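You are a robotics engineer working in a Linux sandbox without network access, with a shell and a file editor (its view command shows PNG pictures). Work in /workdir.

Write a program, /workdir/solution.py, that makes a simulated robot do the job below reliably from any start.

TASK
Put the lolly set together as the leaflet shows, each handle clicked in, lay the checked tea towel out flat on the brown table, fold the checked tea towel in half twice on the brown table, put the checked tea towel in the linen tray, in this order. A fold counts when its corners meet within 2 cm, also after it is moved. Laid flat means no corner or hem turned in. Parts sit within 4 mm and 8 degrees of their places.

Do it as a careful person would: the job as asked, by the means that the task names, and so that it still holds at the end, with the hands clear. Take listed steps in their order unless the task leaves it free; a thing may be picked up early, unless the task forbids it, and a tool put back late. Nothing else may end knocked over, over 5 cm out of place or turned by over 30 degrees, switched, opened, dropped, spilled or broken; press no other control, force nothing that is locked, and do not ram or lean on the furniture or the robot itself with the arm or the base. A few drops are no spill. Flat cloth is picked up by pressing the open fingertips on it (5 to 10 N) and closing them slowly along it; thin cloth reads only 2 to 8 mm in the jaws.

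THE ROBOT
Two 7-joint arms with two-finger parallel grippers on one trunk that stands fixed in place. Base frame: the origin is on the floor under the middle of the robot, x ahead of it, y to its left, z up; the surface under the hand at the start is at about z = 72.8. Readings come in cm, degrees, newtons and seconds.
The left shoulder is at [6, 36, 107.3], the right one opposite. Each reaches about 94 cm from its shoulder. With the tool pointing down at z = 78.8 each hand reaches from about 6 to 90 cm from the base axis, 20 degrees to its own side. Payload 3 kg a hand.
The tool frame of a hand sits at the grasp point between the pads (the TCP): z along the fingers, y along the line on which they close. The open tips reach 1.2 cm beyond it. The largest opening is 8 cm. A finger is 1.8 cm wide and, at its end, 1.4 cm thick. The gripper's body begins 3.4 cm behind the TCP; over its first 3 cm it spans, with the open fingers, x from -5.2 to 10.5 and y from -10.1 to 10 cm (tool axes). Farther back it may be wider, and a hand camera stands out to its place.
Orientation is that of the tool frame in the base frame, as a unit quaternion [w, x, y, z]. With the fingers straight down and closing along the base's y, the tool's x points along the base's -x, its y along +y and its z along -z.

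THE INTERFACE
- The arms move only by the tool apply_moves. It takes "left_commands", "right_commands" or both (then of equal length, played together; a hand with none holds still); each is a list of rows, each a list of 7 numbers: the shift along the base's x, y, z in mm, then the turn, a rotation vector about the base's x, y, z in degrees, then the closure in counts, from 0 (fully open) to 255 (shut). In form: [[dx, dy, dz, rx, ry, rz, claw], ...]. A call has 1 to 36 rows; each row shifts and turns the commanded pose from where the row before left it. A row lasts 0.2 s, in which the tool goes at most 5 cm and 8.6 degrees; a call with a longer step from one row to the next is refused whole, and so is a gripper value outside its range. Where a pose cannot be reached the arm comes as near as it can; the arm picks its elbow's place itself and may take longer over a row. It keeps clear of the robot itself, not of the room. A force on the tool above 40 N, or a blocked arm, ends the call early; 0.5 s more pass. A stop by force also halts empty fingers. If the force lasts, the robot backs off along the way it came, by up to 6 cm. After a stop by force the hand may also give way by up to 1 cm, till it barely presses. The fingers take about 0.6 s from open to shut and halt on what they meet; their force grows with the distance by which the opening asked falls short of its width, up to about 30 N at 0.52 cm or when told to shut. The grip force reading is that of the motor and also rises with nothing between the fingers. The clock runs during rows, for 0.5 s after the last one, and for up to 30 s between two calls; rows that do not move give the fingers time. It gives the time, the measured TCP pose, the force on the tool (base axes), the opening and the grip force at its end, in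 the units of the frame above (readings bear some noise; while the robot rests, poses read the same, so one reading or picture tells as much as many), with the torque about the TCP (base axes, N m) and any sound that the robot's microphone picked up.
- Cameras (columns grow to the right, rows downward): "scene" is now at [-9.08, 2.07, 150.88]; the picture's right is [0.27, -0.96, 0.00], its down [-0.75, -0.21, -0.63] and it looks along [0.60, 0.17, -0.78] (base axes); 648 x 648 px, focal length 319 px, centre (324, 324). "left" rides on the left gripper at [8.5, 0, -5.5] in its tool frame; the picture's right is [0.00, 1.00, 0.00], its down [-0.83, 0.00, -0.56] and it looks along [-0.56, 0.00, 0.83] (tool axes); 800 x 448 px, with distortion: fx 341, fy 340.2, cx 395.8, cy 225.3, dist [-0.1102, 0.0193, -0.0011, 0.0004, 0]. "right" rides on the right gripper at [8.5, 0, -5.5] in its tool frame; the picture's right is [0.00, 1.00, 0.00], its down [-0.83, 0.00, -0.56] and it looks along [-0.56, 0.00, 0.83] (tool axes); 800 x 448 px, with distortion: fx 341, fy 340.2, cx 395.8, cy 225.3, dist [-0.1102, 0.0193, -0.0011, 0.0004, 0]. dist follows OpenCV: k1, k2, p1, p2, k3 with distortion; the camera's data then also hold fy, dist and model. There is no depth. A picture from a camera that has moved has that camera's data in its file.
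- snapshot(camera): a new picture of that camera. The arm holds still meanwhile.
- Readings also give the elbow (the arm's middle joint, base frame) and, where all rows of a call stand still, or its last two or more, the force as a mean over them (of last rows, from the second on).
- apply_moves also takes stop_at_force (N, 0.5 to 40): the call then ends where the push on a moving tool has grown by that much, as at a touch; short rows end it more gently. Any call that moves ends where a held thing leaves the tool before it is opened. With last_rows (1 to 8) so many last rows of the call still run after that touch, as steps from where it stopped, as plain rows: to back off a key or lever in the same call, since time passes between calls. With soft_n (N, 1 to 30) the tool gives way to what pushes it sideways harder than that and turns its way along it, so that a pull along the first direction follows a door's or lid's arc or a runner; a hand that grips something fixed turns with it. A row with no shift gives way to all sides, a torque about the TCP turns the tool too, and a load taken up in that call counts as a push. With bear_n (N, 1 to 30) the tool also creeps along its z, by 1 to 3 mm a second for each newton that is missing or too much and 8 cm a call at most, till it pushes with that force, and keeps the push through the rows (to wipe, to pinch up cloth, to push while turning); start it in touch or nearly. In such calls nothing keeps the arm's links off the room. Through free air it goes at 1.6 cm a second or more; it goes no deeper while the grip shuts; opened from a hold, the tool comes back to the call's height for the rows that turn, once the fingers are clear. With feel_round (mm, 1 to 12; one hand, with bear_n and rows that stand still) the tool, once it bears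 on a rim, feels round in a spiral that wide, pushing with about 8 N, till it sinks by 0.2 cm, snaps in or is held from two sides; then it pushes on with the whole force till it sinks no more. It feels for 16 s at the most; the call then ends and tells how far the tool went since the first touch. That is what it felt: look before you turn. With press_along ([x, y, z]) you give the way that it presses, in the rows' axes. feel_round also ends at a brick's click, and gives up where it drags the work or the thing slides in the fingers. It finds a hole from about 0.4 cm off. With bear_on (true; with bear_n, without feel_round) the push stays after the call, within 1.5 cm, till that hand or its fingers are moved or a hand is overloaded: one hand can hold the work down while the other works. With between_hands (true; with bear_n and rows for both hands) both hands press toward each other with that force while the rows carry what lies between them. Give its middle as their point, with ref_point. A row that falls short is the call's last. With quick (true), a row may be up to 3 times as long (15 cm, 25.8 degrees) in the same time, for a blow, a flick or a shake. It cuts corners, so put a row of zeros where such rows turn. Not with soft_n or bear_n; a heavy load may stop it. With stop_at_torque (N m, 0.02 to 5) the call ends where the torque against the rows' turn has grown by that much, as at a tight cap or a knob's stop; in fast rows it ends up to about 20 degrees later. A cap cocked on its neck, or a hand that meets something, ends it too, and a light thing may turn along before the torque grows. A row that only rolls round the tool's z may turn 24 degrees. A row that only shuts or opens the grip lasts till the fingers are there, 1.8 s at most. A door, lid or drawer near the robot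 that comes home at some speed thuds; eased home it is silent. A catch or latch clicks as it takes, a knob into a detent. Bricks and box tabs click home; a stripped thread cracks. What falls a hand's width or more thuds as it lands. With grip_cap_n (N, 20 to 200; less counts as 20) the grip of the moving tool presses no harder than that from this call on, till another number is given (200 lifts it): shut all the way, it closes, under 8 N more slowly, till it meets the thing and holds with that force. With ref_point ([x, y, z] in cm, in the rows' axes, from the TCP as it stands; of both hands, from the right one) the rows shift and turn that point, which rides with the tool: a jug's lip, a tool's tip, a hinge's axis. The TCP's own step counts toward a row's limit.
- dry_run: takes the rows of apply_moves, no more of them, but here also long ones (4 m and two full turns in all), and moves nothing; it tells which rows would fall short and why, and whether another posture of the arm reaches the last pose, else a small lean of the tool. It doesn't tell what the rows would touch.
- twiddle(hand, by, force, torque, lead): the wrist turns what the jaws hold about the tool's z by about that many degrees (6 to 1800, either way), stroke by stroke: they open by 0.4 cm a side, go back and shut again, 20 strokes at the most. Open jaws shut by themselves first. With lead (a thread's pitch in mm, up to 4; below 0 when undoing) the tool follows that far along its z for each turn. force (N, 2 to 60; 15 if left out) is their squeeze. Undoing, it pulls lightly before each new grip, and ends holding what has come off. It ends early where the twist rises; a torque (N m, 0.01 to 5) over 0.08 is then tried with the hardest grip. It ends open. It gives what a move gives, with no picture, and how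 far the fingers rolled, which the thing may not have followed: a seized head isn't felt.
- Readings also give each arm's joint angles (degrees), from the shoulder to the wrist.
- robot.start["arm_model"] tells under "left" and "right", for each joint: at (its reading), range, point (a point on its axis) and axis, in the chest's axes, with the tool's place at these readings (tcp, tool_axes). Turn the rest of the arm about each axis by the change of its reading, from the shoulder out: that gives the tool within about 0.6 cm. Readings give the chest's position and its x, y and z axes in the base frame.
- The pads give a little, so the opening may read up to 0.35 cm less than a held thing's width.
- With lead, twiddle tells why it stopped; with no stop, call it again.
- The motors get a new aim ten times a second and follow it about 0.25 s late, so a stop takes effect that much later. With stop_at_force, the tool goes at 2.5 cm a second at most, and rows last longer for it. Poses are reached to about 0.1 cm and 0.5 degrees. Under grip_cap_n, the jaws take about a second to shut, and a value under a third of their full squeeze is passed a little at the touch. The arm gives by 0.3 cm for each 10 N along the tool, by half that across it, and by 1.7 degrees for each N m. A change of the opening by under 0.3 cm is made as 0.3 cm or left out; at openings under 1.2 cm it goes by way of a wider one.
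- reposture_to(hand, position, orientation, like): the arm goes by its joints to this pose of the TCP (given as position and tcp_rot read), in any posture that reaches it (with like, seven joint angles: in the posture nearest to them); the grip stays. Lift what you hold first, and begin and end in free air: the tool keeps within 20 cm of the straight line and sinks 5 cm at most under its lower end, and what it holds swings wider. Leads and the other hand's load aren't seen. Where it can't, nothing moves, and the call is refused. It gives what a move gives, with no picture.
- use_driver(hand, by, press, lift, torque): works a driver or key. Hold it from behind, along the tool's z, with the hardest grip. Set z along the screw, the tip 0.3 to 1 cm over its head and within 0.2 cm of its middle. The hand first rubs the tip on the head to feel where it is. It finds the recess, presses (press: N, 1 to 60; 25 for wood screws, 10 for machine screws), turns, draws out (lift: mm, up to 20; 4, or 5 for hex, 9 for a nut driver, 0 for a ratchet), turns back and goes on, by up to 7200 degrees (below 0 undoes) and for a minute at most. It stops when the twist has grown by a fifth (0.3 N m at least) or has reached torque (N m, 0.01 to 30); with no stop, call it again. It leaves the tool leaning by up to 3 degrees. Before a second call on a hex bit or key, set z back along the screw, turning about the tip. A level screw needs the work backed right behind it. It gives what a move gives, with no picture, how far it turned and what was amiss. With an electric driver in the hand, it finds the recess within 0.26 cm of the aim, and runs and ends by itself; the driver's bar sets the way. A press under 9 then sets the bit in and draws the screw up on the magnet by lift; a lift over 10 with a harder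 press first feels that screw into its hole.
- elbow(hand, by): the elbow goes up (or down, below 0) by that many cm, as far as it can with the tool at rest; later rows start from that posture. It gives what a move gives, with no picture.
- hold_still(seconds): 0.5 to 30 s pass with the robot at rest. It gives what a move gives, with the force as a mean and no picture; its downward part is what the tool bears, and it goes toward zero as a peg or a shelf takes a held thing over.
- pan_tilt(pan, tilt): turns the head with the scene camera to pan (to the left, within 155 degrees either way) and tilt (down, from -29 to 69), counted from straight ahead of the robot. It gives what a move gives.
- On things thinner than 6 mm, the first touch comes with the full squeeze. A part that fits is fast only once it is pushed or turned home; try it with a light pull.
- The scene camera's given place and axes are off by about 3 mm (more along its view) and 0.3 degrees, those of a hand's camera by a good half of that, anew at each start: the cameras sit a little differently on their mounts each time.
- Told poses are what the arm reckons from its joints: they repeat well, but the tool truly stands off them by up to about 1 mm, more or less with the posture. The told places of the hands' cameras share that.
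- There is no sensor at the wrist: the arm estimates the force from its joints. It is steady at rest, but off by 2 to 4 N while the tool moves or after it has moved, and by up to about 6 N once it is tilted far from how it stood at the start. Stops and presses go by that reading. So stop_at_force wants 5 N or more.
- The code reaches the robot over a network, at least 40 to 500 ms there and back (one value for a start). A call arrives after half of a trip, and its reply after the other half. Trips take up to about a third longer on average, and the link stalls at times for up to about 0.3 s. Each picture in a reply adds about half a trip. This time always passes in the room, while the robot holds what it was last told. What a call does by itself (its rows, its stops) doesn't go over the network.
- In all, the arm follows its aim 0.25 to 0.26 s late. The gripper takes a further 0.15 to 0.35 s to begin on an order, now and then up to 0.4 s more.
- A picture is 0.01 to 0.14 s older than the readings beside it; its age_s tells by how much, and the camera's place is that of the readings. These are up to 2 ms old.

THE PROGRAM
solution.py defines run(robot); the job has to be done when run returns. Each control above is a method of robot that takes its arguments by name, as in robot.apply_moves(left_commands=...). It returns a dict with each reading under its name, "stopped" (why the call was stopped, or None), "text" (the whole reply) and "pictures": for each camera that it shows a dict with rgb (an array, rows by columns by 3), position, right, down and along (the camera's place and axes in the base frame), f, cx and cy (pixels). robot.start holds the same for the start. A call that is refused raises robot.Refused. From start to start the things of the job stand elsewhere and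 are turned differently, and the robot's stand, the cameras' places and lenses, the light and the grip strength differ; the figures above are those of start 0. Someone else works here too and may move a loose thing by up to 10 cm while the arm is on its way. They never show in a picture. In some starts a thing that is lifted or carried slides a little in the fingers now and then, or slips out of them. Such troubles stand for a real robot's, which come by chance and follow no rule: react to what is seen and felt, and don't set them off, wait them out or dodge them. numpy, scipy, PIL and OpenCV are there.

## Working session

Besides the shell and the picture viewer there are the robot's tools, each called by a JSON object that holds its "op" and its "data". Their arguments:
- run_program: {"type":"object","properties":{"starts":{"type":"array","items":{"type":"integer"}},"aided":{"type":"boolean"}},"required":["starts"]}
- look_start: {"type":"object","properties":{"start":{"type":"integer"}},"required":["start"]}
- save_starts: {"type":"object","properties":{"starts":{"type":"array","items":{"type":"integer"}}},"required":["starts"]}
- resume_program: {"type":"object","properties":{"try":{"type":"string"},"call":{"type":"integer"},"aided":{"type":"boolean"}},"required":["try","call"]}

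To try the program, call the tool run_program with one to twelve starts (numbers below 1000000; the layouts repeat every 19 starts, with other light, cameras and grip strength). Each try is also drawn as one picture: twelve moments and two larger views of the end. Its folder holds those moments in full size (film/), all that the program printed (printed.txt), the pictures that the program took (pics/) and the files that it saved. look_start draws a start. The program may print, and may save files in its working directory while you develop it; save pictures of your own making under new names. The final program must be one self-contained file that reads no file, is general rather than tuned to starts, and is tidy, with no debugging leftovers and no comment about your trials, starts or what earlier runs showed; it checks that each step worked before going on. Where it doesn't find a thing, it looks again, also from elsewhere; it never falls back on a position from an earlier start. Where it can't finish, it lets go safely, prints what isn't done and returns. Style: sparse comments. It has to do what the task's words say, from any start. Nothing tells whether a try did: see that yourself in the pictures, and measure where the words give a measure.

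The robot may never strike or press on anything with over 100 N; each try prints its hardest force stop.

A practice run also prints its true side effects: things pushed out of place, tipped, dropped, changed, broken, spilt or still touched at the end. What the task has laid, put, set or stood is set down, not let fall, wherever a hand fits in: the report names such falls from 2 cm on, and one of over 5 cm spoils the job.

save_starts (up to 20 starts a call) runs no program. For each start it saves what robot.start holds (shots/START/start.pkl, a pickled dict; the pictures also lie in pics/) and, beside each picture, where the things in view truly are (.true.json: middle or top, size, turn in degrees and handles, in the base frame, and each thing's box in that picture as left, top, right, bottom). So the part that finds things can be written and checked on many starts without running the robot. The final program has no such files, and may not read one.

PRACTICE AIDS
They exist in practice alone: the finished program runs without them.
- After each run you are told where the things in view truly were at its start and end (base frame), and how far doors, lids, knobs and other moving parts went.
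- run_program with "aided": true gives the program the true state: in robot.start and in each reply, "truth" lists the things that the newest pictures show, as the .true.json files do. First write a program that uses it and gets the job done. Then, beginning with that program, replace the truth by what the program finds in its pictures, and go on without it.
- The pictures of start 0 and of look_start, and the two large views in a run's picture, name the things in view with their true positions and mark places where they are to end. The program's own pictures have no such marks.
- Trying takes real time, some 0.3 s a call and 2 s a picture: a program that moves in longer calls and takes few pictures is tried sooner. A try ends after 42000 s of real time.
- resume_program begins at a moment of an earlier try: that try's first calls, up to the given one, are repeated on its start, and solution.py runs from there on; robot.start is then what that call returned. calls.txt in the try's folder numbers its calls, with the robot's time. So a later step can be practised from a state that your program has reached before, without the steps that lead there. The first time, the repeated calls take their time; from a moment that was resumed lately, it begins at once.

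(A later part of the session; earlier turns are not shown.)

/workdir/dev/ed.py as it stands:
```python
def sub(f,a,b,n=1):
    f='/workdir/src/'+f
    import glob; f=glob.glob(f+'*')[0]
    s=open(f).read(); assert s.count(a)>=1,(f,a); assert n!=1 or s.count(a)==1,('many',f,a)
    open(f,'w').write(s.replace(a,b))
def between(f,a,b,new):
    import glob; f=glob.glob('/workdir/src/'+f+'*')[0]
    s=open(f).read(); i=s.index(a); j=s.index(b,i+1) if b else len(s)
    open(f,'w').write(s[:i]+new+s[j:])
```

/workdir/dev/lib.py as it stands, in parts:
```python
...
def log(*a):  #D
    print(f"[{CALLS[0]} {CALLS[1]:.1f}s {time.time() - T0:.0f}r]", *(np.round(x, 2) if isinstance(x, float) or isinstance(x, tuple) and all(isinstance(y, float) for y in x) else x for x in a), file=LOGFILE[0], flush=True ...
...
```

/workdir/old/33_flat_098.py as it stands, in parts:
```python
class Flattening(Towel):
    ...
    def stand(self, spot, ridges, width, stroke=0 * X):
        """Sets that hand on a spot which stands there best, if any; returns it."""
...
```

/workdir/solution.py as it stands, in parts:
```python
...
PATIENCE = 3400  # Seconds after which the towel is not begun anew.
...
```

```bash
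cd /workdir; cat src/00_core*; cat src/05_rig*; cat dev/final.py
```

```text
"""Assembles the lolly set, then spreads the tea towel, folds it twice and lays it in the tray.

Lengths are in cm and angles in degrees; poses are 4x4 matrices in the base frame.
"""
import contextlib
import functools
import itertools
import re

import cv2
import numpy as np
from scipy import ndimage, optimize
from scipy.spatial import ConvexHull, cKDTree
from scipy.spatial.transform import Rotation

HANDS = ("left", "right")
OTHER = {"left": "right", "right": "left"}
SIDE = {"left": 1.0, "right": -1.0}
X, Y, Z = np.eye(3)
OPEN = 8.0
TIP = 1.2
ARM_RADIUS = 7.0


class Failure(Exception):
    """A step did not work."""


# ---------------------------------------------------------------- geometry

def unit(v):
    v = np.asarray(v, float)
    return v / np.maximum(np.linalg.norm(v, axis=-1, keepdims=True), 1e-12)


def norm(v):
    return np.linalg.norm(v, axis=-1)


def heading(degrees):
    return np.array([np.cos(np.radians(degrees)), np.sin(np.radians(degrees)), 0.0])


def bearing(v):
    return float(np.degrees(np.arctan2(v[1], v[0])))


def wrap(degrees, period=360.0):
    return (degrees + period / 2) % period - period / 2


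def angle_between(a, b):
    return float(np.degrees(np.arccos(np.clip(unit(a) @ unit(b), -1, 1))))


def at_height(p, z):
    return np.array([p[0], p[1], z], float)


def rot(axis, degrees):
    return cv2.Rodrigues(unit(axis) * np.radians(degrees))[0]


def rotvec(R):
    return Rotation.from_matrix(R).as_rotvec(degrees=True)


def frame(p=(0, 0, 0), R=None):
    T = np.eye(4)
    T[:3, 3] = p
    if R is not None:
        T[:3, :3] = R
    return T


def inverse(T):
    return frame(-T[:3, :3].T @ T[:3, 3], T[:3, :3].T)


def apply(T, points):
    return np.asarray(points, float) @ T[:3, :3].T + T[:3, 3]


def shifted(T, by):
    return frame(T[:3, 3] + by, T[:3, :3])


def backed(T, by):
    return shifted(T, -by * T[:3, 2])


def twist(v):
    """Small motion from three shifts and a rotation vector."""
    return frame(v[:3], cv2.Rodrigues(np.radians(np.asarray(v[3:6], float)))[0])


def aim(p, along, x_side):
    """Frame at p whose z points along `along`, with its x toward `x_side`."""
    z = unit(along)
    y = unit(np.cross(z, x_side))
    return frame(p, np.column_stack([np.cross(y, z), y, z]))


def down(p, yaw=0.0, lean=0.0):
    """Tool pointing down with its camera at the back of `yaw`; `lean` swings the tips forward."""
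    ahead = heading(yaw)
    c, s = np.cos(np.radians(lean)), np.sin(np.radians(lean))
    return aim(p, s * ahead - c * Z, -c * ahead - s * Z)


def gap(A, B):
    return float(norm(A[:3, 3] - B[:3, 3])), float(norm(rotvec(A[:3, :3] @ B[:3, :3].T)))


def blend(A, B, share):
    turn = rotvec(B[:3, :3] @ A[:3, :3].T) * share
    return frame(A[:3, 3] + share * (B[:3, 3] - A[:3, 3]), cv2.Rodrigues(np.radians(turn))[0] @ A[:3, :3])


# ---------------------------------------------------------------- pictures

class Picture:
    def __init__(self, data, camera):
        self.rgb = np.ascontiguousarray(data["rgb"])
        self.camera, self.tool, self.opening, self.table = camera, None, OPEN, None
        self.told = aim(data["position"], data["along"], data["right"])
        self.pose = self.told
        self.focal = np.array([data["f"], data.get("fy", data["f"])], float)
        self.centre = np.array([data["cx"], data["cy"]], float) - 0.5
        self.dist = np.array(data.get("dist", np.zeros(5)), float)
        self.height, self.width = self.rgb.shape[:2]
        self.cache = {}

    @property
    def eye(self):
        return self.pose[:3, 3]

    def _distort(self, n):
        k1, k2, p1, p2, _ = self.dist
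        x, y = n[..., 0], n[..., 1]
        r2 = np.minimum(x * x + y * y, 4.0)
        gain = 1 + k1 * r2 + k2 * r2 * r2
        return np.stack([x * gain + 2 * p1 * x * y + p2 * (r2 + 2 * x * x),
                         y * gain + p1 * (r2 + 2 * y * y) + 2 * p2 * x * y], -1)

    def depth(self, points):
        return (np.asarray(points, float) - self.eye) @ self.pose[:3, 2]

    def project(self, points):
        local = (np.asarray(points, float) - self.eye) @ self.pose[:3, :3]
        flat = np.clip(local[..., :2] / np.maximum(local[..., 2:], 1e-3), -12, 12)
        return self._distort(flat) * self.focal + self.centre

    def rays(self, pixels):
        seen = (np.asarray(pixels, float) - self.centre) / self.focal
        n = seen.copy()
        for _ in range(12 if self.dist.any() else 0):
            n += seen - self._distort(n)
        return unit(np.concatenate([n, np.ones_like(n[..., :1])], -1) @ self.pose[:3, :3].T)

    def on_plane(self, pixels, point, normal=Z):
        rays = self.rays(pixels)
        return self.eye + rays * (((point - self.eye) @ normal) / (rays @ normal))[..., None]

    def on_level(self, pixels, z):
        return self.on_plane(pixels, z * Z)

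    def inside(self, pixels, margin=0):
        u, v = pixels[..., 0], pixels[..., 1]
        return (u >= margin) & (v >= margin) & (u <= self.width - 1 - margin) & (v <= self.height - 1 - margin)


def sample(image, pixels, mode=cv2.INTER_LINEAR):
    pixels = np.asarray(pixels, np.float32)
    grid = pixels if pixels.ndim == 3 else pixels.reshape(1, -1, 2)
    return cv2.remap(image, grid, None, mode).reshape(pixels.shape[:-1] + image.shape[2:])


def triangulate(eyes, rays):
    """The point nearest to all rays, and its greatest distance from one."""
    across = [np.eye(3) - np.outer(r, r) for r in rays]
    point = np.linalg.lstsq(sum(across), sum(a @ e for a, e in zip(across, eyes)), rcond=None)[0]
    return point, max(norm(a @ (point - e)) for a, e in zip(across, eyes))


# ---------------------------------------------------------------- arms

class Arm:
    """Kinematics of one arm, for choosing poses and postures that it reaches with ease."""

    def __init__(self, start, hand):
        model = start["arm_model"][hand]
        chest = frame(start["chest position"], np.array(start["chest axes"]).T)
        self.zero = np.array(model["at"], float)
        self.low, self.high = np.array(model["range"], float).T
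        self.points = apply(chest, model["point"])
        self.axes = unit(np.array(model["axis"]) @ chest[:3, :3].T)
        self.tool = read_pose(start, hand)
        self.shoulder = self.points[0]
        self.rest = self.zero * [0, 0, 0, 1, 0, 1, 0]
        self.skews = np.array([np.cross(np.eye(3), a) for a in self.axes])

    def forward(self, joints):
        turns = np.radians(np.atleast_2d(joints) - self.zero)
        R, p = np.tile(np.eye(3), (len(turns), 1, 1)), np.zeros((len(turns), 3))
        points, axes = [], []
        for turn, point, axis, K in zip(turns.T[..., None, None], self.points, self.axes, self.skews):
            points.append(R @ point + p)
            axes.append(R @ axis)
            R = R @ (np.eye(3) + np.sin(turn) * K + (1 - np.cos(turn)) * (K @ K))
            p = points[-1] - R @ point
        return R @ self.tool[:3, 3] + p, R @ self.tool[:3, :3], np.stack(points, 1), np.stack(axes, 1)

    def tool_at(self, joints):
        p, R, _, _ = self.forward(joints)
        return frame(p[0], R[0])

    def balls(self, joints):
        """Centres of balls of ARM_RADIUS that cover the arm down to the wrist."""
        _, tool, points, axes = self.forward(joints)
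        shoulder, elbow, wrist, flange = (points[:, k] for k in (1, 3, 5, 6))
        lines = ((shoulder, elbow, 4), (elbow, wrist, 6), (wrist - 3 * axes[:, 5], wrist + 3 * axes[:, 5], 2),
                 (flange - 12 * tool[..., 2], flange - 8 * tool[..., 2], 2))
        return np.concatenate([np.linspace(a, b, n, axis=1) for a, b, n in lines], 1)

    def housings(self, joints):
        """Centres of further balls, for what sticks out sideways at the shoulder and the elbow."""
        _, _, (points,), (axes,) = self.forward(joints)
        return [points[k] + side * reach * axes[k] for k, reach in ((1, 7.5), (3, 5.5)) for side in (1, -1)]

    def span(self, points):
        return norm((points - self.shoulder)[..., :2])

    def path(self, first, last, start, goal, shares):
        """Poses from `start` to `goal` while the joints turn evenly from `first` to `last`."""
        poses = [frame(p, R) for p, R in zip(*self.forward(first + shares[:, None] * (last - first))[:2])]
        errors = inverse(poses[0]) @ start, inverse(poses[-1]) @ goal
        return [pose @ blend(*errors, share) for pose, share in zip(poses, shares)]

    def solve(self, poses, seed=None, rounds=40):
        """Joint angles for each pose and their distance from the limits (below 0: out of reach)."""
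        poses = np.asarray(poses).reshape(-1, 4, 4)
        if seed is None:
            q = np.tile(self.rest, (len(poses), 1))
            out = poses[:, :3, 3] - self.shoulder
            q[:, 0] = np.degrees(np.arctan2(out[:, 1], out[:, 0])) * np.sign(self.axes[0, 2])
            _, R, _, axes = self.forward(q)
            quat = Rotation.from_matrix(poses[:, :3, :3] @ R.transpose(0, 2, 1)).as_quat()
            roll = 2 * np.degrees(np.arctan2((quat[:, :3] * axes[:, 6]).sum(1), quat[:, 3]))
            middle = (self.low[6] + self.high[6]) / 2
            q[:, 6] = middle + wrap(roll - middle)
        else:
            q = np.broadcast_to(seed, (len(poses), 7)).astype(float)
        for k in range(rounds + 1):
            p, R, points, axes = self.forward(q)
            turn = Rotation.from_matrix(poses[:, :3, :3] @ R.transpose(0, 2, 1)).as_rotvec()
            error = np.hstack([(poses[:, :3, 3] - p) / 40, turn])
            if k == rounds:
                break
            J = np.concatenate([np.cross(axes, p[:, None] - points) / 40, axes], 2).transpose(0, 2, 1)
            ease = (self.rest - q) * [0, 0, 0.3, 0, 0.03, 0, 0]
            ease += 0.5 * (np.maximum(self.low + 25 - q, 0) - np.maximum(q - self.high + 25, 0))
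            ease = np.radians(ease)[..., None] * (k < rounds - 6)
            step = ease + J.transpose(0, 2, 1) @ np.linalg.solve(
                J @ J.transpose(0, 2, 1) + 0.002 * np.eye(6), error[..., None] - J @ ease)
            step = np.degrees(step[..., 0])
            q = np.clip(q + step / np.maximum(np.abs(step).max(1, keepdims=True) / 20, 1), self.low, self.high)
        slack = np.minimum(q - self.low, self.high - q)
        slack[:, 3] = np.minimum(slack[:, 3], q[:, 3] - 30)
        return q, np.where(norm(error) < 0.004, slack.min(1), -1.0 - 100 * norm(error))


def read_pose(reply, hand):
    w, x, y, z = reply[hand + "_tcp_rot"]
    return frame(reply[hand + "_position"], Rotation.from_quat([x, y, z, w]).as_matrix())


class Rig:
    """The robot, driven by absolute poses."""

    def __init__(self, robot):
        self.robot = robot
        self.state, self.table, self.clicked = robot.start, None, False
        self.arms = {h: Arm(robot.start, h) for h in HANDS}
        self.asked = {h: OPEN for h in HANDS}
        self.mounts = {h: inverse(self.pose(h)) @ self.shoot(h).told for h in HANDS}
        self.mount_errors = {h: np.eye(4) for h in HANDS}

    def pose(self, hand):
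        return read_pose(self.state, hand)

    def place(self, hand):
        return np.array(self.state[hand + "_position"], float)

    def opening(self, hand):
        return float(self.state[hand + "_gripper_width"])

    def force(self, hand):
        return np.array(self.state[hand + "_wrist_force"], float)

    def joints(self, hand):
        return np.array(self.state[hand + "_joint angles"], float)

    def shoot(self, camera):
        return Picture(self.robot.snapshot(camera=camera)["pictures"][camera], camera)

    def look(self, camera):
        picture = self.shoot(camera)
        picture.table = self.table
        if camera in HANDS:
            picture.tool, picture.opening = picture.told @ inverse(self.mounts[camera]), self.opening(camera)
            picture.pose = picture.told @ self.mount_errors[camera]
        return picture

    def row(self, hand, shift=(0, 0, 0), turn=(0, 0, 0)):
        claw = float(np.clip(255 * (1 - self.asked[hand] / OPEN), 0, 255))
        return [*(10.0 * float(s) for s in shift), *map(float, turn), claw]

    def send(self, rows, **options):
        self.state = self.robot.apply_moves(**{h + "_commands": r for h, r in rows.items()}, **options)
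        self.clicked |= bool(re.search("^heard.*(snap|click)", self.state["text"], re.MULTILINE))
        return self.state["stopped"]

    def play(self, tracks, widths=None, **options):
        """Runs through one pose a row for each hand, and one opening if given; returns why it stopped early, or None."""
        count = len(next(iter(tracks.values())))
        for first in range(0, count, 36):
            rows = {}
            for hand, track in tracks.items():
                now, rows[hand] = self.pose(hand), []
                for k, goal in enumerate(track[first:first + 36], first):
                    shift, turn = goal[:3, 3] - now[:3, 3], rotvec(goal[:3, :3] @ now[:3, :3].T)
                    share = 1 / max(1, norm(shift) / 4.95, norm(turn) / 8.55)
                    self.asked[hand] = widths[k] if widths else self.asked[hand]
                    rows[hand].append(self.row(hand, shift * share, turn * share))
                    now = blend(now, goal, share)
            stopped = self.send(rows, **options)
            if stopped or "out of reach" in self.state["text"]:
                return stopped
        return None

    def move_both(self, goals, speed=4.0, turn=8.0, settle=1, smooth=1, **options):
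        """Straight moves through each hand's list of poses, in step with each other, averaged over `smooth` rows."""
        ways = {h: [self.pose(h)] + (g if isinstance(g, list) else [g]) for h, g in goals.items()}
        tracks = {h: [] for h in ways}
        for leg in range(len(next(iter(ways.values()))) - 1):
            spans = np.array([gap(way[leg], way[leg + 1]) for way in ways.values()])
            count = max(1, int(np.ceil((spans / [speed, turn]).max())))
            for hand, way in ways.items():
                tracks[hand] += [blend(way[leg], way[leg + 1], (k + 1) / count) for k in range(count)]
        for hand, way in ways.items():
            track = np.array(way[:1] * (smooth - 1) + tracks[hand] + way[-1:] * (settle + smooth - 1))
            means = [track[k - smooth:k].mean(0) for k in range(smooth, len(track) + 1)]
            tracks[hand] = [aim(*mean[:3, [3, 2, 0]].T) for mean in means]
        return self.play(tracks, **options)

    def move(self, hand, goal, **options):
        return self.move_both({hand: goal}, **options)

    def probe(self, hand, goal, speed, force):
        """Moves toward the goal until something stops the hand twice at one place; tells whether it did."""
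        for _ in range(6):
            before = self.place(hand)
            if not self.move(hand, goal, speed=speed, stop_at_force=force):
                return False
            if norm(self.place(hand) - before) < 0.15:
                break
            speed = min(speed, 0.16)
        return True

    def swing(self, ways, speed):
        """Follows each hand's poses, slowly where it sinks near the table, and ends in the posture of its last joints."""
        steps = np.array([[(*gap(a, b), (a[2, 3] - b[2, 3]) * (b[2, 3] < TABLE_HEIGHT + 16)) for a, b in zip(poses, poses[1:])]
                          for poses, _ in ways.values()])
        rows = np.concatenate([[0], np.cumsum((steps / [speed, 8.2, 1.5]).max((0, 2)) + 1e-6)])
        marks = np.interp(np.linspace(0, rows[-1], int(rows[-1]) + 2)[1:-1], rows, np.arange(len(rows)))
        stopped = self.play({h: [blend(*poses[int(m):int(m) + 2], m % 1) for m in marks] + [poses[-1]] * 2
                             for h, (poses, _) in ways.items()})
        for hand, (poses, joints) in () if stopped else ways.items():
            self.take_posture(hand, poses[-1], joints[-1])
        return stopped

    def take_posture(self, hand, goal, joints, floor=20.0):
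        """Takes a posture in steps so small that the tool hardly stirs, or else with a swing that stays over the floor."""
        arm, now = self.arms[hand], self.joints(hand)
        if self.is_at(hand, goal):
            if np.abs(joints - now).max() < 18:
                return
            for count in (2, 3, 5, 9):
                steps, slack = arm.solve([goal] * count, np.linspace(now, joints, count), 6)
                strays = [gap(arm.tool_at(between), goal) for between in (steps[1:] + steps[:-1]) / 2]
                if slack[1:].min() >= 0 and np.less(strays, (0.8, 4)).all():
                    for step in steps[1:]:
                        self.reposture(hand, goal, step)
                    log("  posture", hand, count - 1, *(q.round().astype(int) for q in (now, self.joints(hand) - joints)), np.round(gap(self.pose(hand), goal), 1))  #D
                    return
        shares = np.linspace(0, 1, 5)
        way = arm.path(now, joints, self.pose(hand), goal, shares)
        if min(pose[2, 3] for pose in way) > TABLE_HEIGHT + floor:
            for pose, share in zip(way[1:], shares[1:]):
                self.reposture(hand, pose, now + share * (joints - now))
            log("  SWUNG", hand, *(q.round().astype(int) for q in (now, self.joints(hand), joints)))  #D
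        elif min(way[0][2, 3], goal[2, 3]) > TABLE_HEIGHT + floor + 25:
            self.reposture(hand, goal, joints)
            log("  DIRECT", hand, *(q.round().astype(int) for q in (now, self.joints(hand), joints)))  #D

    def relax(self, hands):
        """Undoes the drift of the elbows."""
        for hand in hands:
            self.take_posture(hand, self.pose(hand), self.arms[hand].solve(self.pose(hand), self.joints(hand))[0][0], np.inf)

    def unwind(self, hands, floor=20.0):
        """Brings the arms back to the plain postures for their poses."""
        for hand in hands:
            (joints,), (slack,) = self.arms[hand].solve(self.pose(hand))
            if slack > 0:
                self.take_posture(hand, self.pose(hand), joints, floor)

    def is_at(self, hand, goal, within=0.5):
        shift, turn = gap(self.pose(hand), goal)
        return shift < within and turn < 6 * within

    def break_out(self, hand, goal, floor):
        """Frees an arm whose joints are at their ends by turning them straight to the plain posture at a goal."""
        self.take_posture(hand, goal, self.arms[hand].solve(goal)[0][0], floor)

    def reposture(self, hand, goal, joints):
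        x, y, z, w = Rotation.from_matrix(goal[:3, :3]).as_quat().tolist()
        try:
            self.state = self.robot.reposture_to(hand=hand, position=goal[:3, 3].tolist(),
                                                 orientation=[w, x, y, z], like=joints.tolist())
        except self.robot.Refused:
            if not self.is_at(hand, goal):
                raise Failure(f"the {hand} arm finds no way to its goal") from None

    def grip(self, hands, width, wait=1, **options):
        hands = [hands] if isinstance(hands, str) else list(hands)
        for hand in hands:
            self.asked[hand] = width
        self.send({h: [self.row(h)] * (1 + wait) for h in hands}, **options)
        return self.opening(hands[0])

    def rest(self, seconds=0.5):
        self.state = self.robot.hold_still(seconds=seconds)

    def turn_head(self, pan, tilt):
        self.state = self.robot.pan_tilt(pan=float(pan), tilt=float(tilt))


import glob,re,ast
s=''.join(open(f).read() for f in sorted(glob.glob('/workdir/src/*.py')))
s='\n'.join(l for l in s.split('\n') if not l.rstrip().endswith('#D'))
s=re.sub(r'\n{4,}','\n\n\n',s).rstrip()+'\n'
t=ast.parse(s); open('/workdir/solution.py','w').write(s); print(s.count('\n'),'lines; longest',max(map(len,s.split('\n'))))
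import builtins,symtable
top={n.get_name() for n in symtable.symtable(s,'s','exec').get_symbols() if n.is_assigned() or n.is_imported() or n.is_namespace()}
def walk(tb):
    for y in tb.get_symbols():
        if y.is_global() and y.get_name() not in top and not hasattr(builtins,y.get_name()): print('UNDEF',tb.get_name(),y.get_name())
    for c in tb.get_children(): walk(c)
walk(symtable.symtable(s,'s','exec'))
for f in ast.walk(t):
    if isinstance(f,ast.FunctionDef):
        st={n.id for n in ast.walk(f) if isinstance(n,ast.Name) and isinstance(n.ctx,ast.Store)}|{h.name for h in ast.walk(f) if isinstance(h,ast.ExceptHandler) and h.name}|{a.arg for a in f.args.args}
        ld={n.id for n in ast.walk(f) if isinstance(n,ast.Name) and isinstance(n.ctx,ast.Load)}
        if st-ld-{'_','self'}: print('unused',f.name,st-ld-{'_','self'})
for n in top|{f.name for f in ast.walk(t) if isinstance(f,ast.FunctionDef)}|{a.attr for a in ast.walk(t) if isinstance(a,ast.Attribute) and isinstance(a.ctx,ast.Store)}:
    if len(re.findall(r'\b'+n+r'\b',s))<2: print('once',n)
```

```bash
cd /workdir; cat src/90_run.py; sed -n 1,60p src/22_lolly.py; sed -n 370,392p src/22_lolly.py; cat src/01_dev.py; ls; ls runs 2>/dev/null | tail -3
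```

```text
# ---------------------------------------------------------------- the job

PATIENCE = 3400  # Seconds after which the towel is not begun anew.


def fold_and_stow(room, afresh):
    rim, folding = Rim(room), Folding(room)
    if room.rim is None:
        rim.feel()
    corners = folding.check_half(folding.fold_once(Spreading(room).spread(afresh)))
    rim.draw_out(rim.fold_again(*folding.near_end(corners)))
    locate_tray(room)
    berth = rim.berth()
    errs(rim, "FOLD2")  #D
    slide_tray(room, berth @ frame(R=rot(Z, 90)))
    rim.lay_in(berth)


def put_towel_away(room):
    home, stowed = locate_tray(room), False
    room.rig.grip(HANDS, 0.0, grip_cap_n=200)
    for attempt in range(30):
        try:
            Towel(room).put_down()
            if attempt:
                with contextlib.suppress(Failure):
                    locate_tray(room)
            room.park()
            slide_tray(room, home)
            stowed and errs(Towel(room), "SUCCESS"); stowed &= not PAR["again"]  #D
            if stowed:
                return
            if room.rig.state["clock"] > PATIENCE:
                break
            room.leeway = 0.1 * max(attempt - 7, 0)
            fold_and_stow(room, attempt % 3 == 0)
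            stowed = True
            if room.leeway:
                print(f"The towel passed its checks only with {room.leeway:.1f} cm of leeway.")
        except (Failure, room.rig.robot.Refused) as trouble:
            print(f"Trying again after {room.rig.state['clock']:.0f} s, as {trouble}.")
            true(Towel(room), f"TROUBLE {trouble}")  #D
    raise Failure("the tray is not back in its place" if stowed else "no attempt ended with it folded in the tray")


def do_job(room):
    room.go({h: shifted(room.rig.pose(h), [-4, 0, 10]) for h in HANDS})
    room.park()
    room.calibrate_cameras()
    room.find_furniture()
    Assembly(room).run()
    room.park()
    dump(room, f'room{CALLS[0]}.pkl'); log("ASSEMBLED")  #D
    put_towel_away(room)


def run(robot):
    robot = Spy(robot)  #D
    room = Room(Rig(robot))
    try:
        do_job(room)
    except (Failure, robot.Refused) as trouble:
        print(f"Not done: {'' if len(room.seated) == len(SEATS) else 'the lolly set and '}the towel, as {trouble}.")
        with contextlib.suppress(Failure):
            if room.carried:
                Assembly(room).recover()
            elif room.pinched:
                Towel(room).put_down()
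    with contextlib.suppress(Failure):
        room.park()
# ---------------------------------------------------------------- the lolly set

class Assembly:
    """The right hand picks each part, the left holds it while the right takes it anew, the right sets it in."""

    def __init__(self, room):
        self.room, self.rig = room, room.rig
        self.misses, self.put_aside, self.pressed = [], [], set()

    def run(self):
        troubled = False
        for _ in range(24):
            try:
                if troubled:
                    self.recover()
                troubled, pictures = False, self.survey()
                if self.straighten(pictures):
                    continue
                if len(self.room.seated) == len(SEATS) and not self.make_room():
                    return
                for index in range(len(SEATS)):
                    if index not in self.room.seated:
                        self.fill(index)
            except Failure as trouble:
                log("TROUBLE", trouble)  #D
                troubled = True
        raise Failure("the lolly set is not complete")

    def seat(self, index):
        return self.room.stand.pose @ SEATS[index][1]

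    def survey(self):
        room = self.room
        pictures = room.look_at("right", self.misses[-1][:3, 3], 30, (60, -60)) if self.misses else []
        for across, distance, yaws in ((-31, 50, (45, 0, -45)), (-8, 46, (60, 15)), (-45, 42, (20, -25)), (-31, 40, (75, -70))):
            pictures += room.look_at("right", apply(room.table.pose, [24, across, 0]), distance, yaws)
            if not room.felt:
                room.feel_table(pictures)
            self.take_stock(pictures)
            log("stock", list(room.seated), " ".join(f"{t.shape.name[0]}{np.round(t.middle[:2], 1)}{angle_between(t.pose[:3, 2], Z):.0f}{'L' * t.leaning}" for t in [room.stand, room.block] + room.loose if t), room.z)  #D
            dump(room, f"room{CALLS[0]}.pkl")  #D
            if room.stand and len(room.loose) + len(room.seated) == len(SEATS):
                break
        if room.stand is None:
            raise Failure("the lolly stand was not found")
        return pictures

    def take_stock(self, pictures):
        room = self.room
        if room.stand and fit(room.stand, [(p, hiders(p, room.things())) for p in pictures], (0.6, 0.6, 0, 0, 0, 3)) < 0.6:
            room.stand = None
        room.block, room.loose, room.seated = None, [], {}
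        room.stand = room.stand or find(STAND, pictures, room.table, room.things())
        if room.stand is None:
            return
        room.stand.pose[2, 3] = room.z
        room.block = find(BLOCK, pictures, room.table, room.things())
        expected = [Thing(shape, self.seat(k)) for k, (shape, _) in enumerate(SEATS)]
        for index in reversed(range(len(SEATS))):
            if coverage(expected[index], pictures, room.things()) > 0.55:
                         + np.abs(q - self.rig.joints("right")).max() / 600)
        k = int(np.argmin(costs))
        return (tools[k], joints[k]) if np.isfinite(costs[k]) else None

    def follow_stand(self, picture, others):
        room, before = self.room, self.room.stand.pose
        views = [(picture, hiders(picture, room.things() + others))]
        share = fit(room.stand, views, (0.4, 0.4, 0, 0, 0, 2), reaches=(12, 6, 4, 3))
        log("  stand", round(share, 2), room.stand.pose[:3, 3] - before[:3, 3], gap(room.stand.pose, before)[1])  #D
        if share < 0.45:
            raise Failure("the stand is not where it was")
        self.reseat()

    def reseat(self):
        for index, part in self.room.seated.items():
            part.pose = self.seat(index)

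    def insert(self, index):
        room, rig = self.room, self.rig
        shape, hold = room.carried["right"]
        setting = self.setting_pose(index, hold, rig.opening("right"))
        if setting is None:
            raise Failure(f"the {shape.name} cannot be set in as it is held")
import time, pickle  #D
np.set_printoptions(precision=2, suppress=True, linewidth=220)  #D
T0, CALLS, LOGFILE = time.time(), [0, 0.0], [None]  #D
def log(*a):  #D
    print(f"[{CALLS[0]} {CALLS[1]:.1f}s {time.time() - T0:.0f}r]", *(np.round(x, 2) if isinstance(x, float) or isinstance(x, tuple) and all(isinstance(y, float) for y in x) else x for x in a), file=LOGFILE[0], flush=True)  #D
PICS, LIMIT, PAR = [0], [5500], dict(again=False)  #D
def note(kind, **k):  #D
    pickle.dump(dict(k, kind=kind, pic=PICS[0], call=CALLS[0]), open("notes.pkl", "ab"))  #D
def extra(rig):  #D
    return " | ".join(l for l in rig.state["text"].split("\n") if not l.startswith(("left_", "right_", "chest", "head", "clock")) and "joints allow" not in l)  #D
class Spy:  #D
    def __init__(self, robot):  #D
        self.robot, self.start, self.Refused, self.truth = robot, robot.start, robot.Refused, []  #D
        LOGFILE[0] = open("log.txt", "w")  #D
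    def __getattr__(self, name):  #D
        def call(**k):  #D
            CALLS[0] += 1  #D
            if time.time() - T0 > LIMIT[0]: raise TimeoutError  #D
            try: r = getattr(self.robot, name)(**k)  #D
            except self.Refused as e: CALLS[0] -= 1; log("REFUSED", name, str(e)[:160]); raise  #D
            CALLS[1] = r.get("clock", CALLS[1]) or CALLS[1]  #D
            if name == "snapshot":  #D
                PICS[0] += 1  #D
                self.truth = r.get("truth") or []  #D
            return r  #D
        return call  #D
def dump(room, name, **more):  #D
    t = lambda x: None if x is None else (x.shape.name, x.pose)  #D
    pickle.dump(dict({k: t(getattr(room, k)) for k in ("table", "tray", "leaflet", "stand", "block")}, loose=[t(x) for x in room.loose], seated={k: t(x) for k, x in room.seated.items()}, heap=room.heap, errors=room.rig.mount_errors, mounts=room.rig.mounts, start={k: v for k, v in room.rig.robot.start.items() if k not in ('pictures', 'text', 'truth')}, **more), open(name, "wb"))  #D
def tell(rig, text, camera=None):  #D
    camera and rig.look(camera)  #D
    t = [t for t in rig.robot.truth if t["name"] == "checked tea towel"]  #D
    log(text, *(("| true", " ".join("%.1f,%.1f,%.1f" % tuple(c) for c in t[0]["own_corners"]), t[0]["lies_open"]) if t else ()))  #D
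    return np.array(t[0]["own_corners"]) if t else None  #D
def true(S, tag, cam="scene"):  #D
    cam and S.rig.look(cam); t = [t for t in S.rig.robot.truth if t["name"] == "checked tea towel"]  #D
    c = np.array(t[0]["own_corners"]) if t else np.zeros((0, 3))  #D
    log(tag, " ".join("%.1f,%.1f,%.1f" % tuple(p) for p in apply(inverse(S.site), c)), t and t[0]["lies_open"], "tcp", *(np.round(apply(inverse(S.site), backed(S.rig.pose(h), -TIP)[:3, 3]), 1) for h in HANDS if h in S.held))  #D
    return np.array([at_height(p, S.room.z) for p in c])  #D
def errs(S, tag, cam="scene"):  #D
    cam and S.rig.look(cam); t = [t for t in S.rig.robot.truth if t["name"] == "checked tea towel"]  #D
    if not t: return log(tag, "unseen", [S.rig.opening(h) for h in HANDS])  #D
    c = apply(inverse(S.site), np.array(t[0]["own_corners"]))  #D
    near = ["%d%d:%.1f(%.1f,%.1f,%.1f)" % (i, j, norm(c[i] - c[j]), *(c[j] - c[i])) for i, j in itertools.combinations(range(4), 2) if norm(c[i] - c[j]) < 9]  #D
    log(tag, " ".join("%.1f,%.1f,%.1f" % tuple(p) for p in c), *(near if len(near) < 3 else ["max %.1f" % norm(c[:, None] - c).max()]), [S.rig.opening(h) for h in HANDS])  #D
dev
old
pics
runs
shots
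solution.py
src
start0
124_start132
124_start48
124_start92
```

```bash
cd /workdir/dev; cat > e.py <<'EOF'
from ed import *
sub('22','''                log("TROUBLE", trouble)  #D
                troubled = True''','''                print(f"Looking at the lolly set again after {self.rig.clock():.0f} s, as {trouble}.")
                log("TROUBLE", trouble)  #D
                troubled = True''')
sub('22','''        room, before = self.room, self.room.stand.pose
''','''        room = self.room
        before = room.stand.pose  #D
''')
between('00','def triangulate','# ---------------------------------------------------------------- arms','')
sub('00','from scipy import ndimage, optimize','from scipy import ndimage')
sub('05','''    def shoot(self, camera):''','''    def clock(self):
        return float(self.state.get("clock", 0.0))

    def shoot(self, camera):''')
sub('90','''room.rig.state["clock"] > PATIENCE''','room.rig.clock() > PATIENCE')
sub('90',"""Trying again after {room.rig.state['clock']:.0f} s""","Taking up the towel again after {room.rig.clock():.0f} s")
EOF
python3 e.py; cd ..; python3 dev/final.py; sed -n 170,184p solution.py; cat dev/par.sh; cat dev/m27.py; cat dev/m34.py
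```

```text
2983 lines; longest 145
        return (u >= margin) & (v >= margin) & (u <= self.width - 1 - margin) & (v <= self.height - 1 - margin)


def sample(image, pixels, mode=cv2.INTER_LINEAR):
    pixels = np.asarray(pixels, np.float32)
    grid = pixels if pixels.ndim == 3 else pixels.reshape(1, -1, 2)
    return cv2.remap(image, grid, None, mode).reshape(pixels.shape[:-1] + image.shape[2:])


# ---------------------------------------------------------------- arms

class Arm:
    """Kinematics of one arm, for choosing poses and postures that it reaches with ease."""

    def __init__(self, start, hand):
#!/bin/bash
export OMP_NUM_THREADS=1; cd /workdir/dev
timeout 550 python3 $1 0 1 2 3 4 5 6 7 8 9 > /tmp/o1 2>&1 &
timeout 550 python3 $1 10 11 12 13 14 15 16 17 18 > /tmp/o2 2>&1; wait; cat /tmp/o1 /tmp/o2 | cut -c1-260
from fk2 import *
import traceback
out=[]
def where(): return [f.name for f in traceback.extract_stack() if f.name in('take_lowest','stretch','show_flaps','hang','turn_over','lay_out','iron','take_corner','put_down','park','scoop','fold_once')][-1:]
def lg(*a):
    t=' '.join(map(str,a)).strip()
    if a[0]=='pinch': out.append(''.join(f'({l},{t})' for l,t in a[-2] if l or t%180) or '.')
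    elif t.startswith('SHORT'): out.append('SHORT'+str(where())+(t[5:150] if os.environ.get('V') else ''))
    elif t.split()[0] in('PARK','NO','MISSED','SWUNG','ASIDE'): out.append(t[:5]+str(where()))
lib.log=lg; lib.true=lambda *a:None
if __name__=='__main__':
  for st in map(int,sys.argv[1:]):
    room=ready(st,eval(os.environ.get('SH','(0,0,0)'))); S=Spreading(room); F=Flattening(room); out.clear(); t0=time.time(); rig=room.rig; r0=rig.robot.rep
    c=apply(S.site,CORNERS+(S.near+SHORT/2)*X+.2*Z); I=inwards_of(c); rng=np.random.default_rng(st+int(os.environ.get('SEED',0))*100)
    o=O(); o.area=LONG*SHORT; o.corners=lambda b:[Corner(*x,90) for x in zip(c,I)]; o.points=c
    O.corner_like=lambda s,tip,inward,w:Corner(tip,rot(Z,rng.normal()*15)@inward,90)
    def hl(h): O.points=np.array([at_height(S.tips(h),room.z)+3*S.way(0,SIDE[h])]); return 59
    S.hanging_length=hl; S.upper_flap=lambda o:HANDS[rng.integers(2)]
    o.sheet=lambda:(c,I); S.overview=lambda:(room.park(),o)[1]
    def over(): S.turn_over(S.hang())
    try:
      for f in (lambda:S.unfold(o),over,lambda:S.lay_out(S.hang()),room.park,lambda:F.iron(c)): out.append('|'); f()
    except Failure as e: out.append(str(e)+str([f.name+str(f.lineno) for f in traceback.extract_tb(e.__traceback__)][2:]))
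    print(st,round(S.near-S.edge,1),*out,'rep',rig.robot.rep-r0,round(time.time()-t0),flush=True)
from m27 import *
import m27
Rim.check_packet=lambda *a:None
def lg2(*a):
    if a[0]=='  round': pass
    elif a[0]=='place': out.append('p%d'%a[-1])
    elif a[0]=='fold options': out.append('%.1f'%min(a[1],default=99))
    else: lg(*a)
lib.log=lg2
for run in sys.argv[1:]:
    room=real(run.replace('_','_start')); S=Folding(room); R=Rim(room); out.clear(); t0=time.time(); rig=room.rig; r0=rig.robot.rep; home=room.tray.pose
    try:
        _,c=Flattening(room).close_ups(apply(S.site,CORNERS+(S.near+SHORT/2)*X))
        side,hm=S.near_end(S.check_half(S.fold_once(c))); side=R.fold_again(side,hm); R.draw_out(side); b=R.berth(); room.park(); slide_tray(room,b@frame(R=rot(Z,90)))
        R.lay_in(b); room.park(); slide_tray(room,home)
    except Failure as e: out.append(str(e)+str([f.name+str(f.lineno) for f in traceback.extract_tb(e.__traceback__)][1:]))
    print(run,'rim %.0f'%room.rim[0,3],*out,'rep',rig.robot.rep-r0,round(time.time()-t0),flush=True)
```

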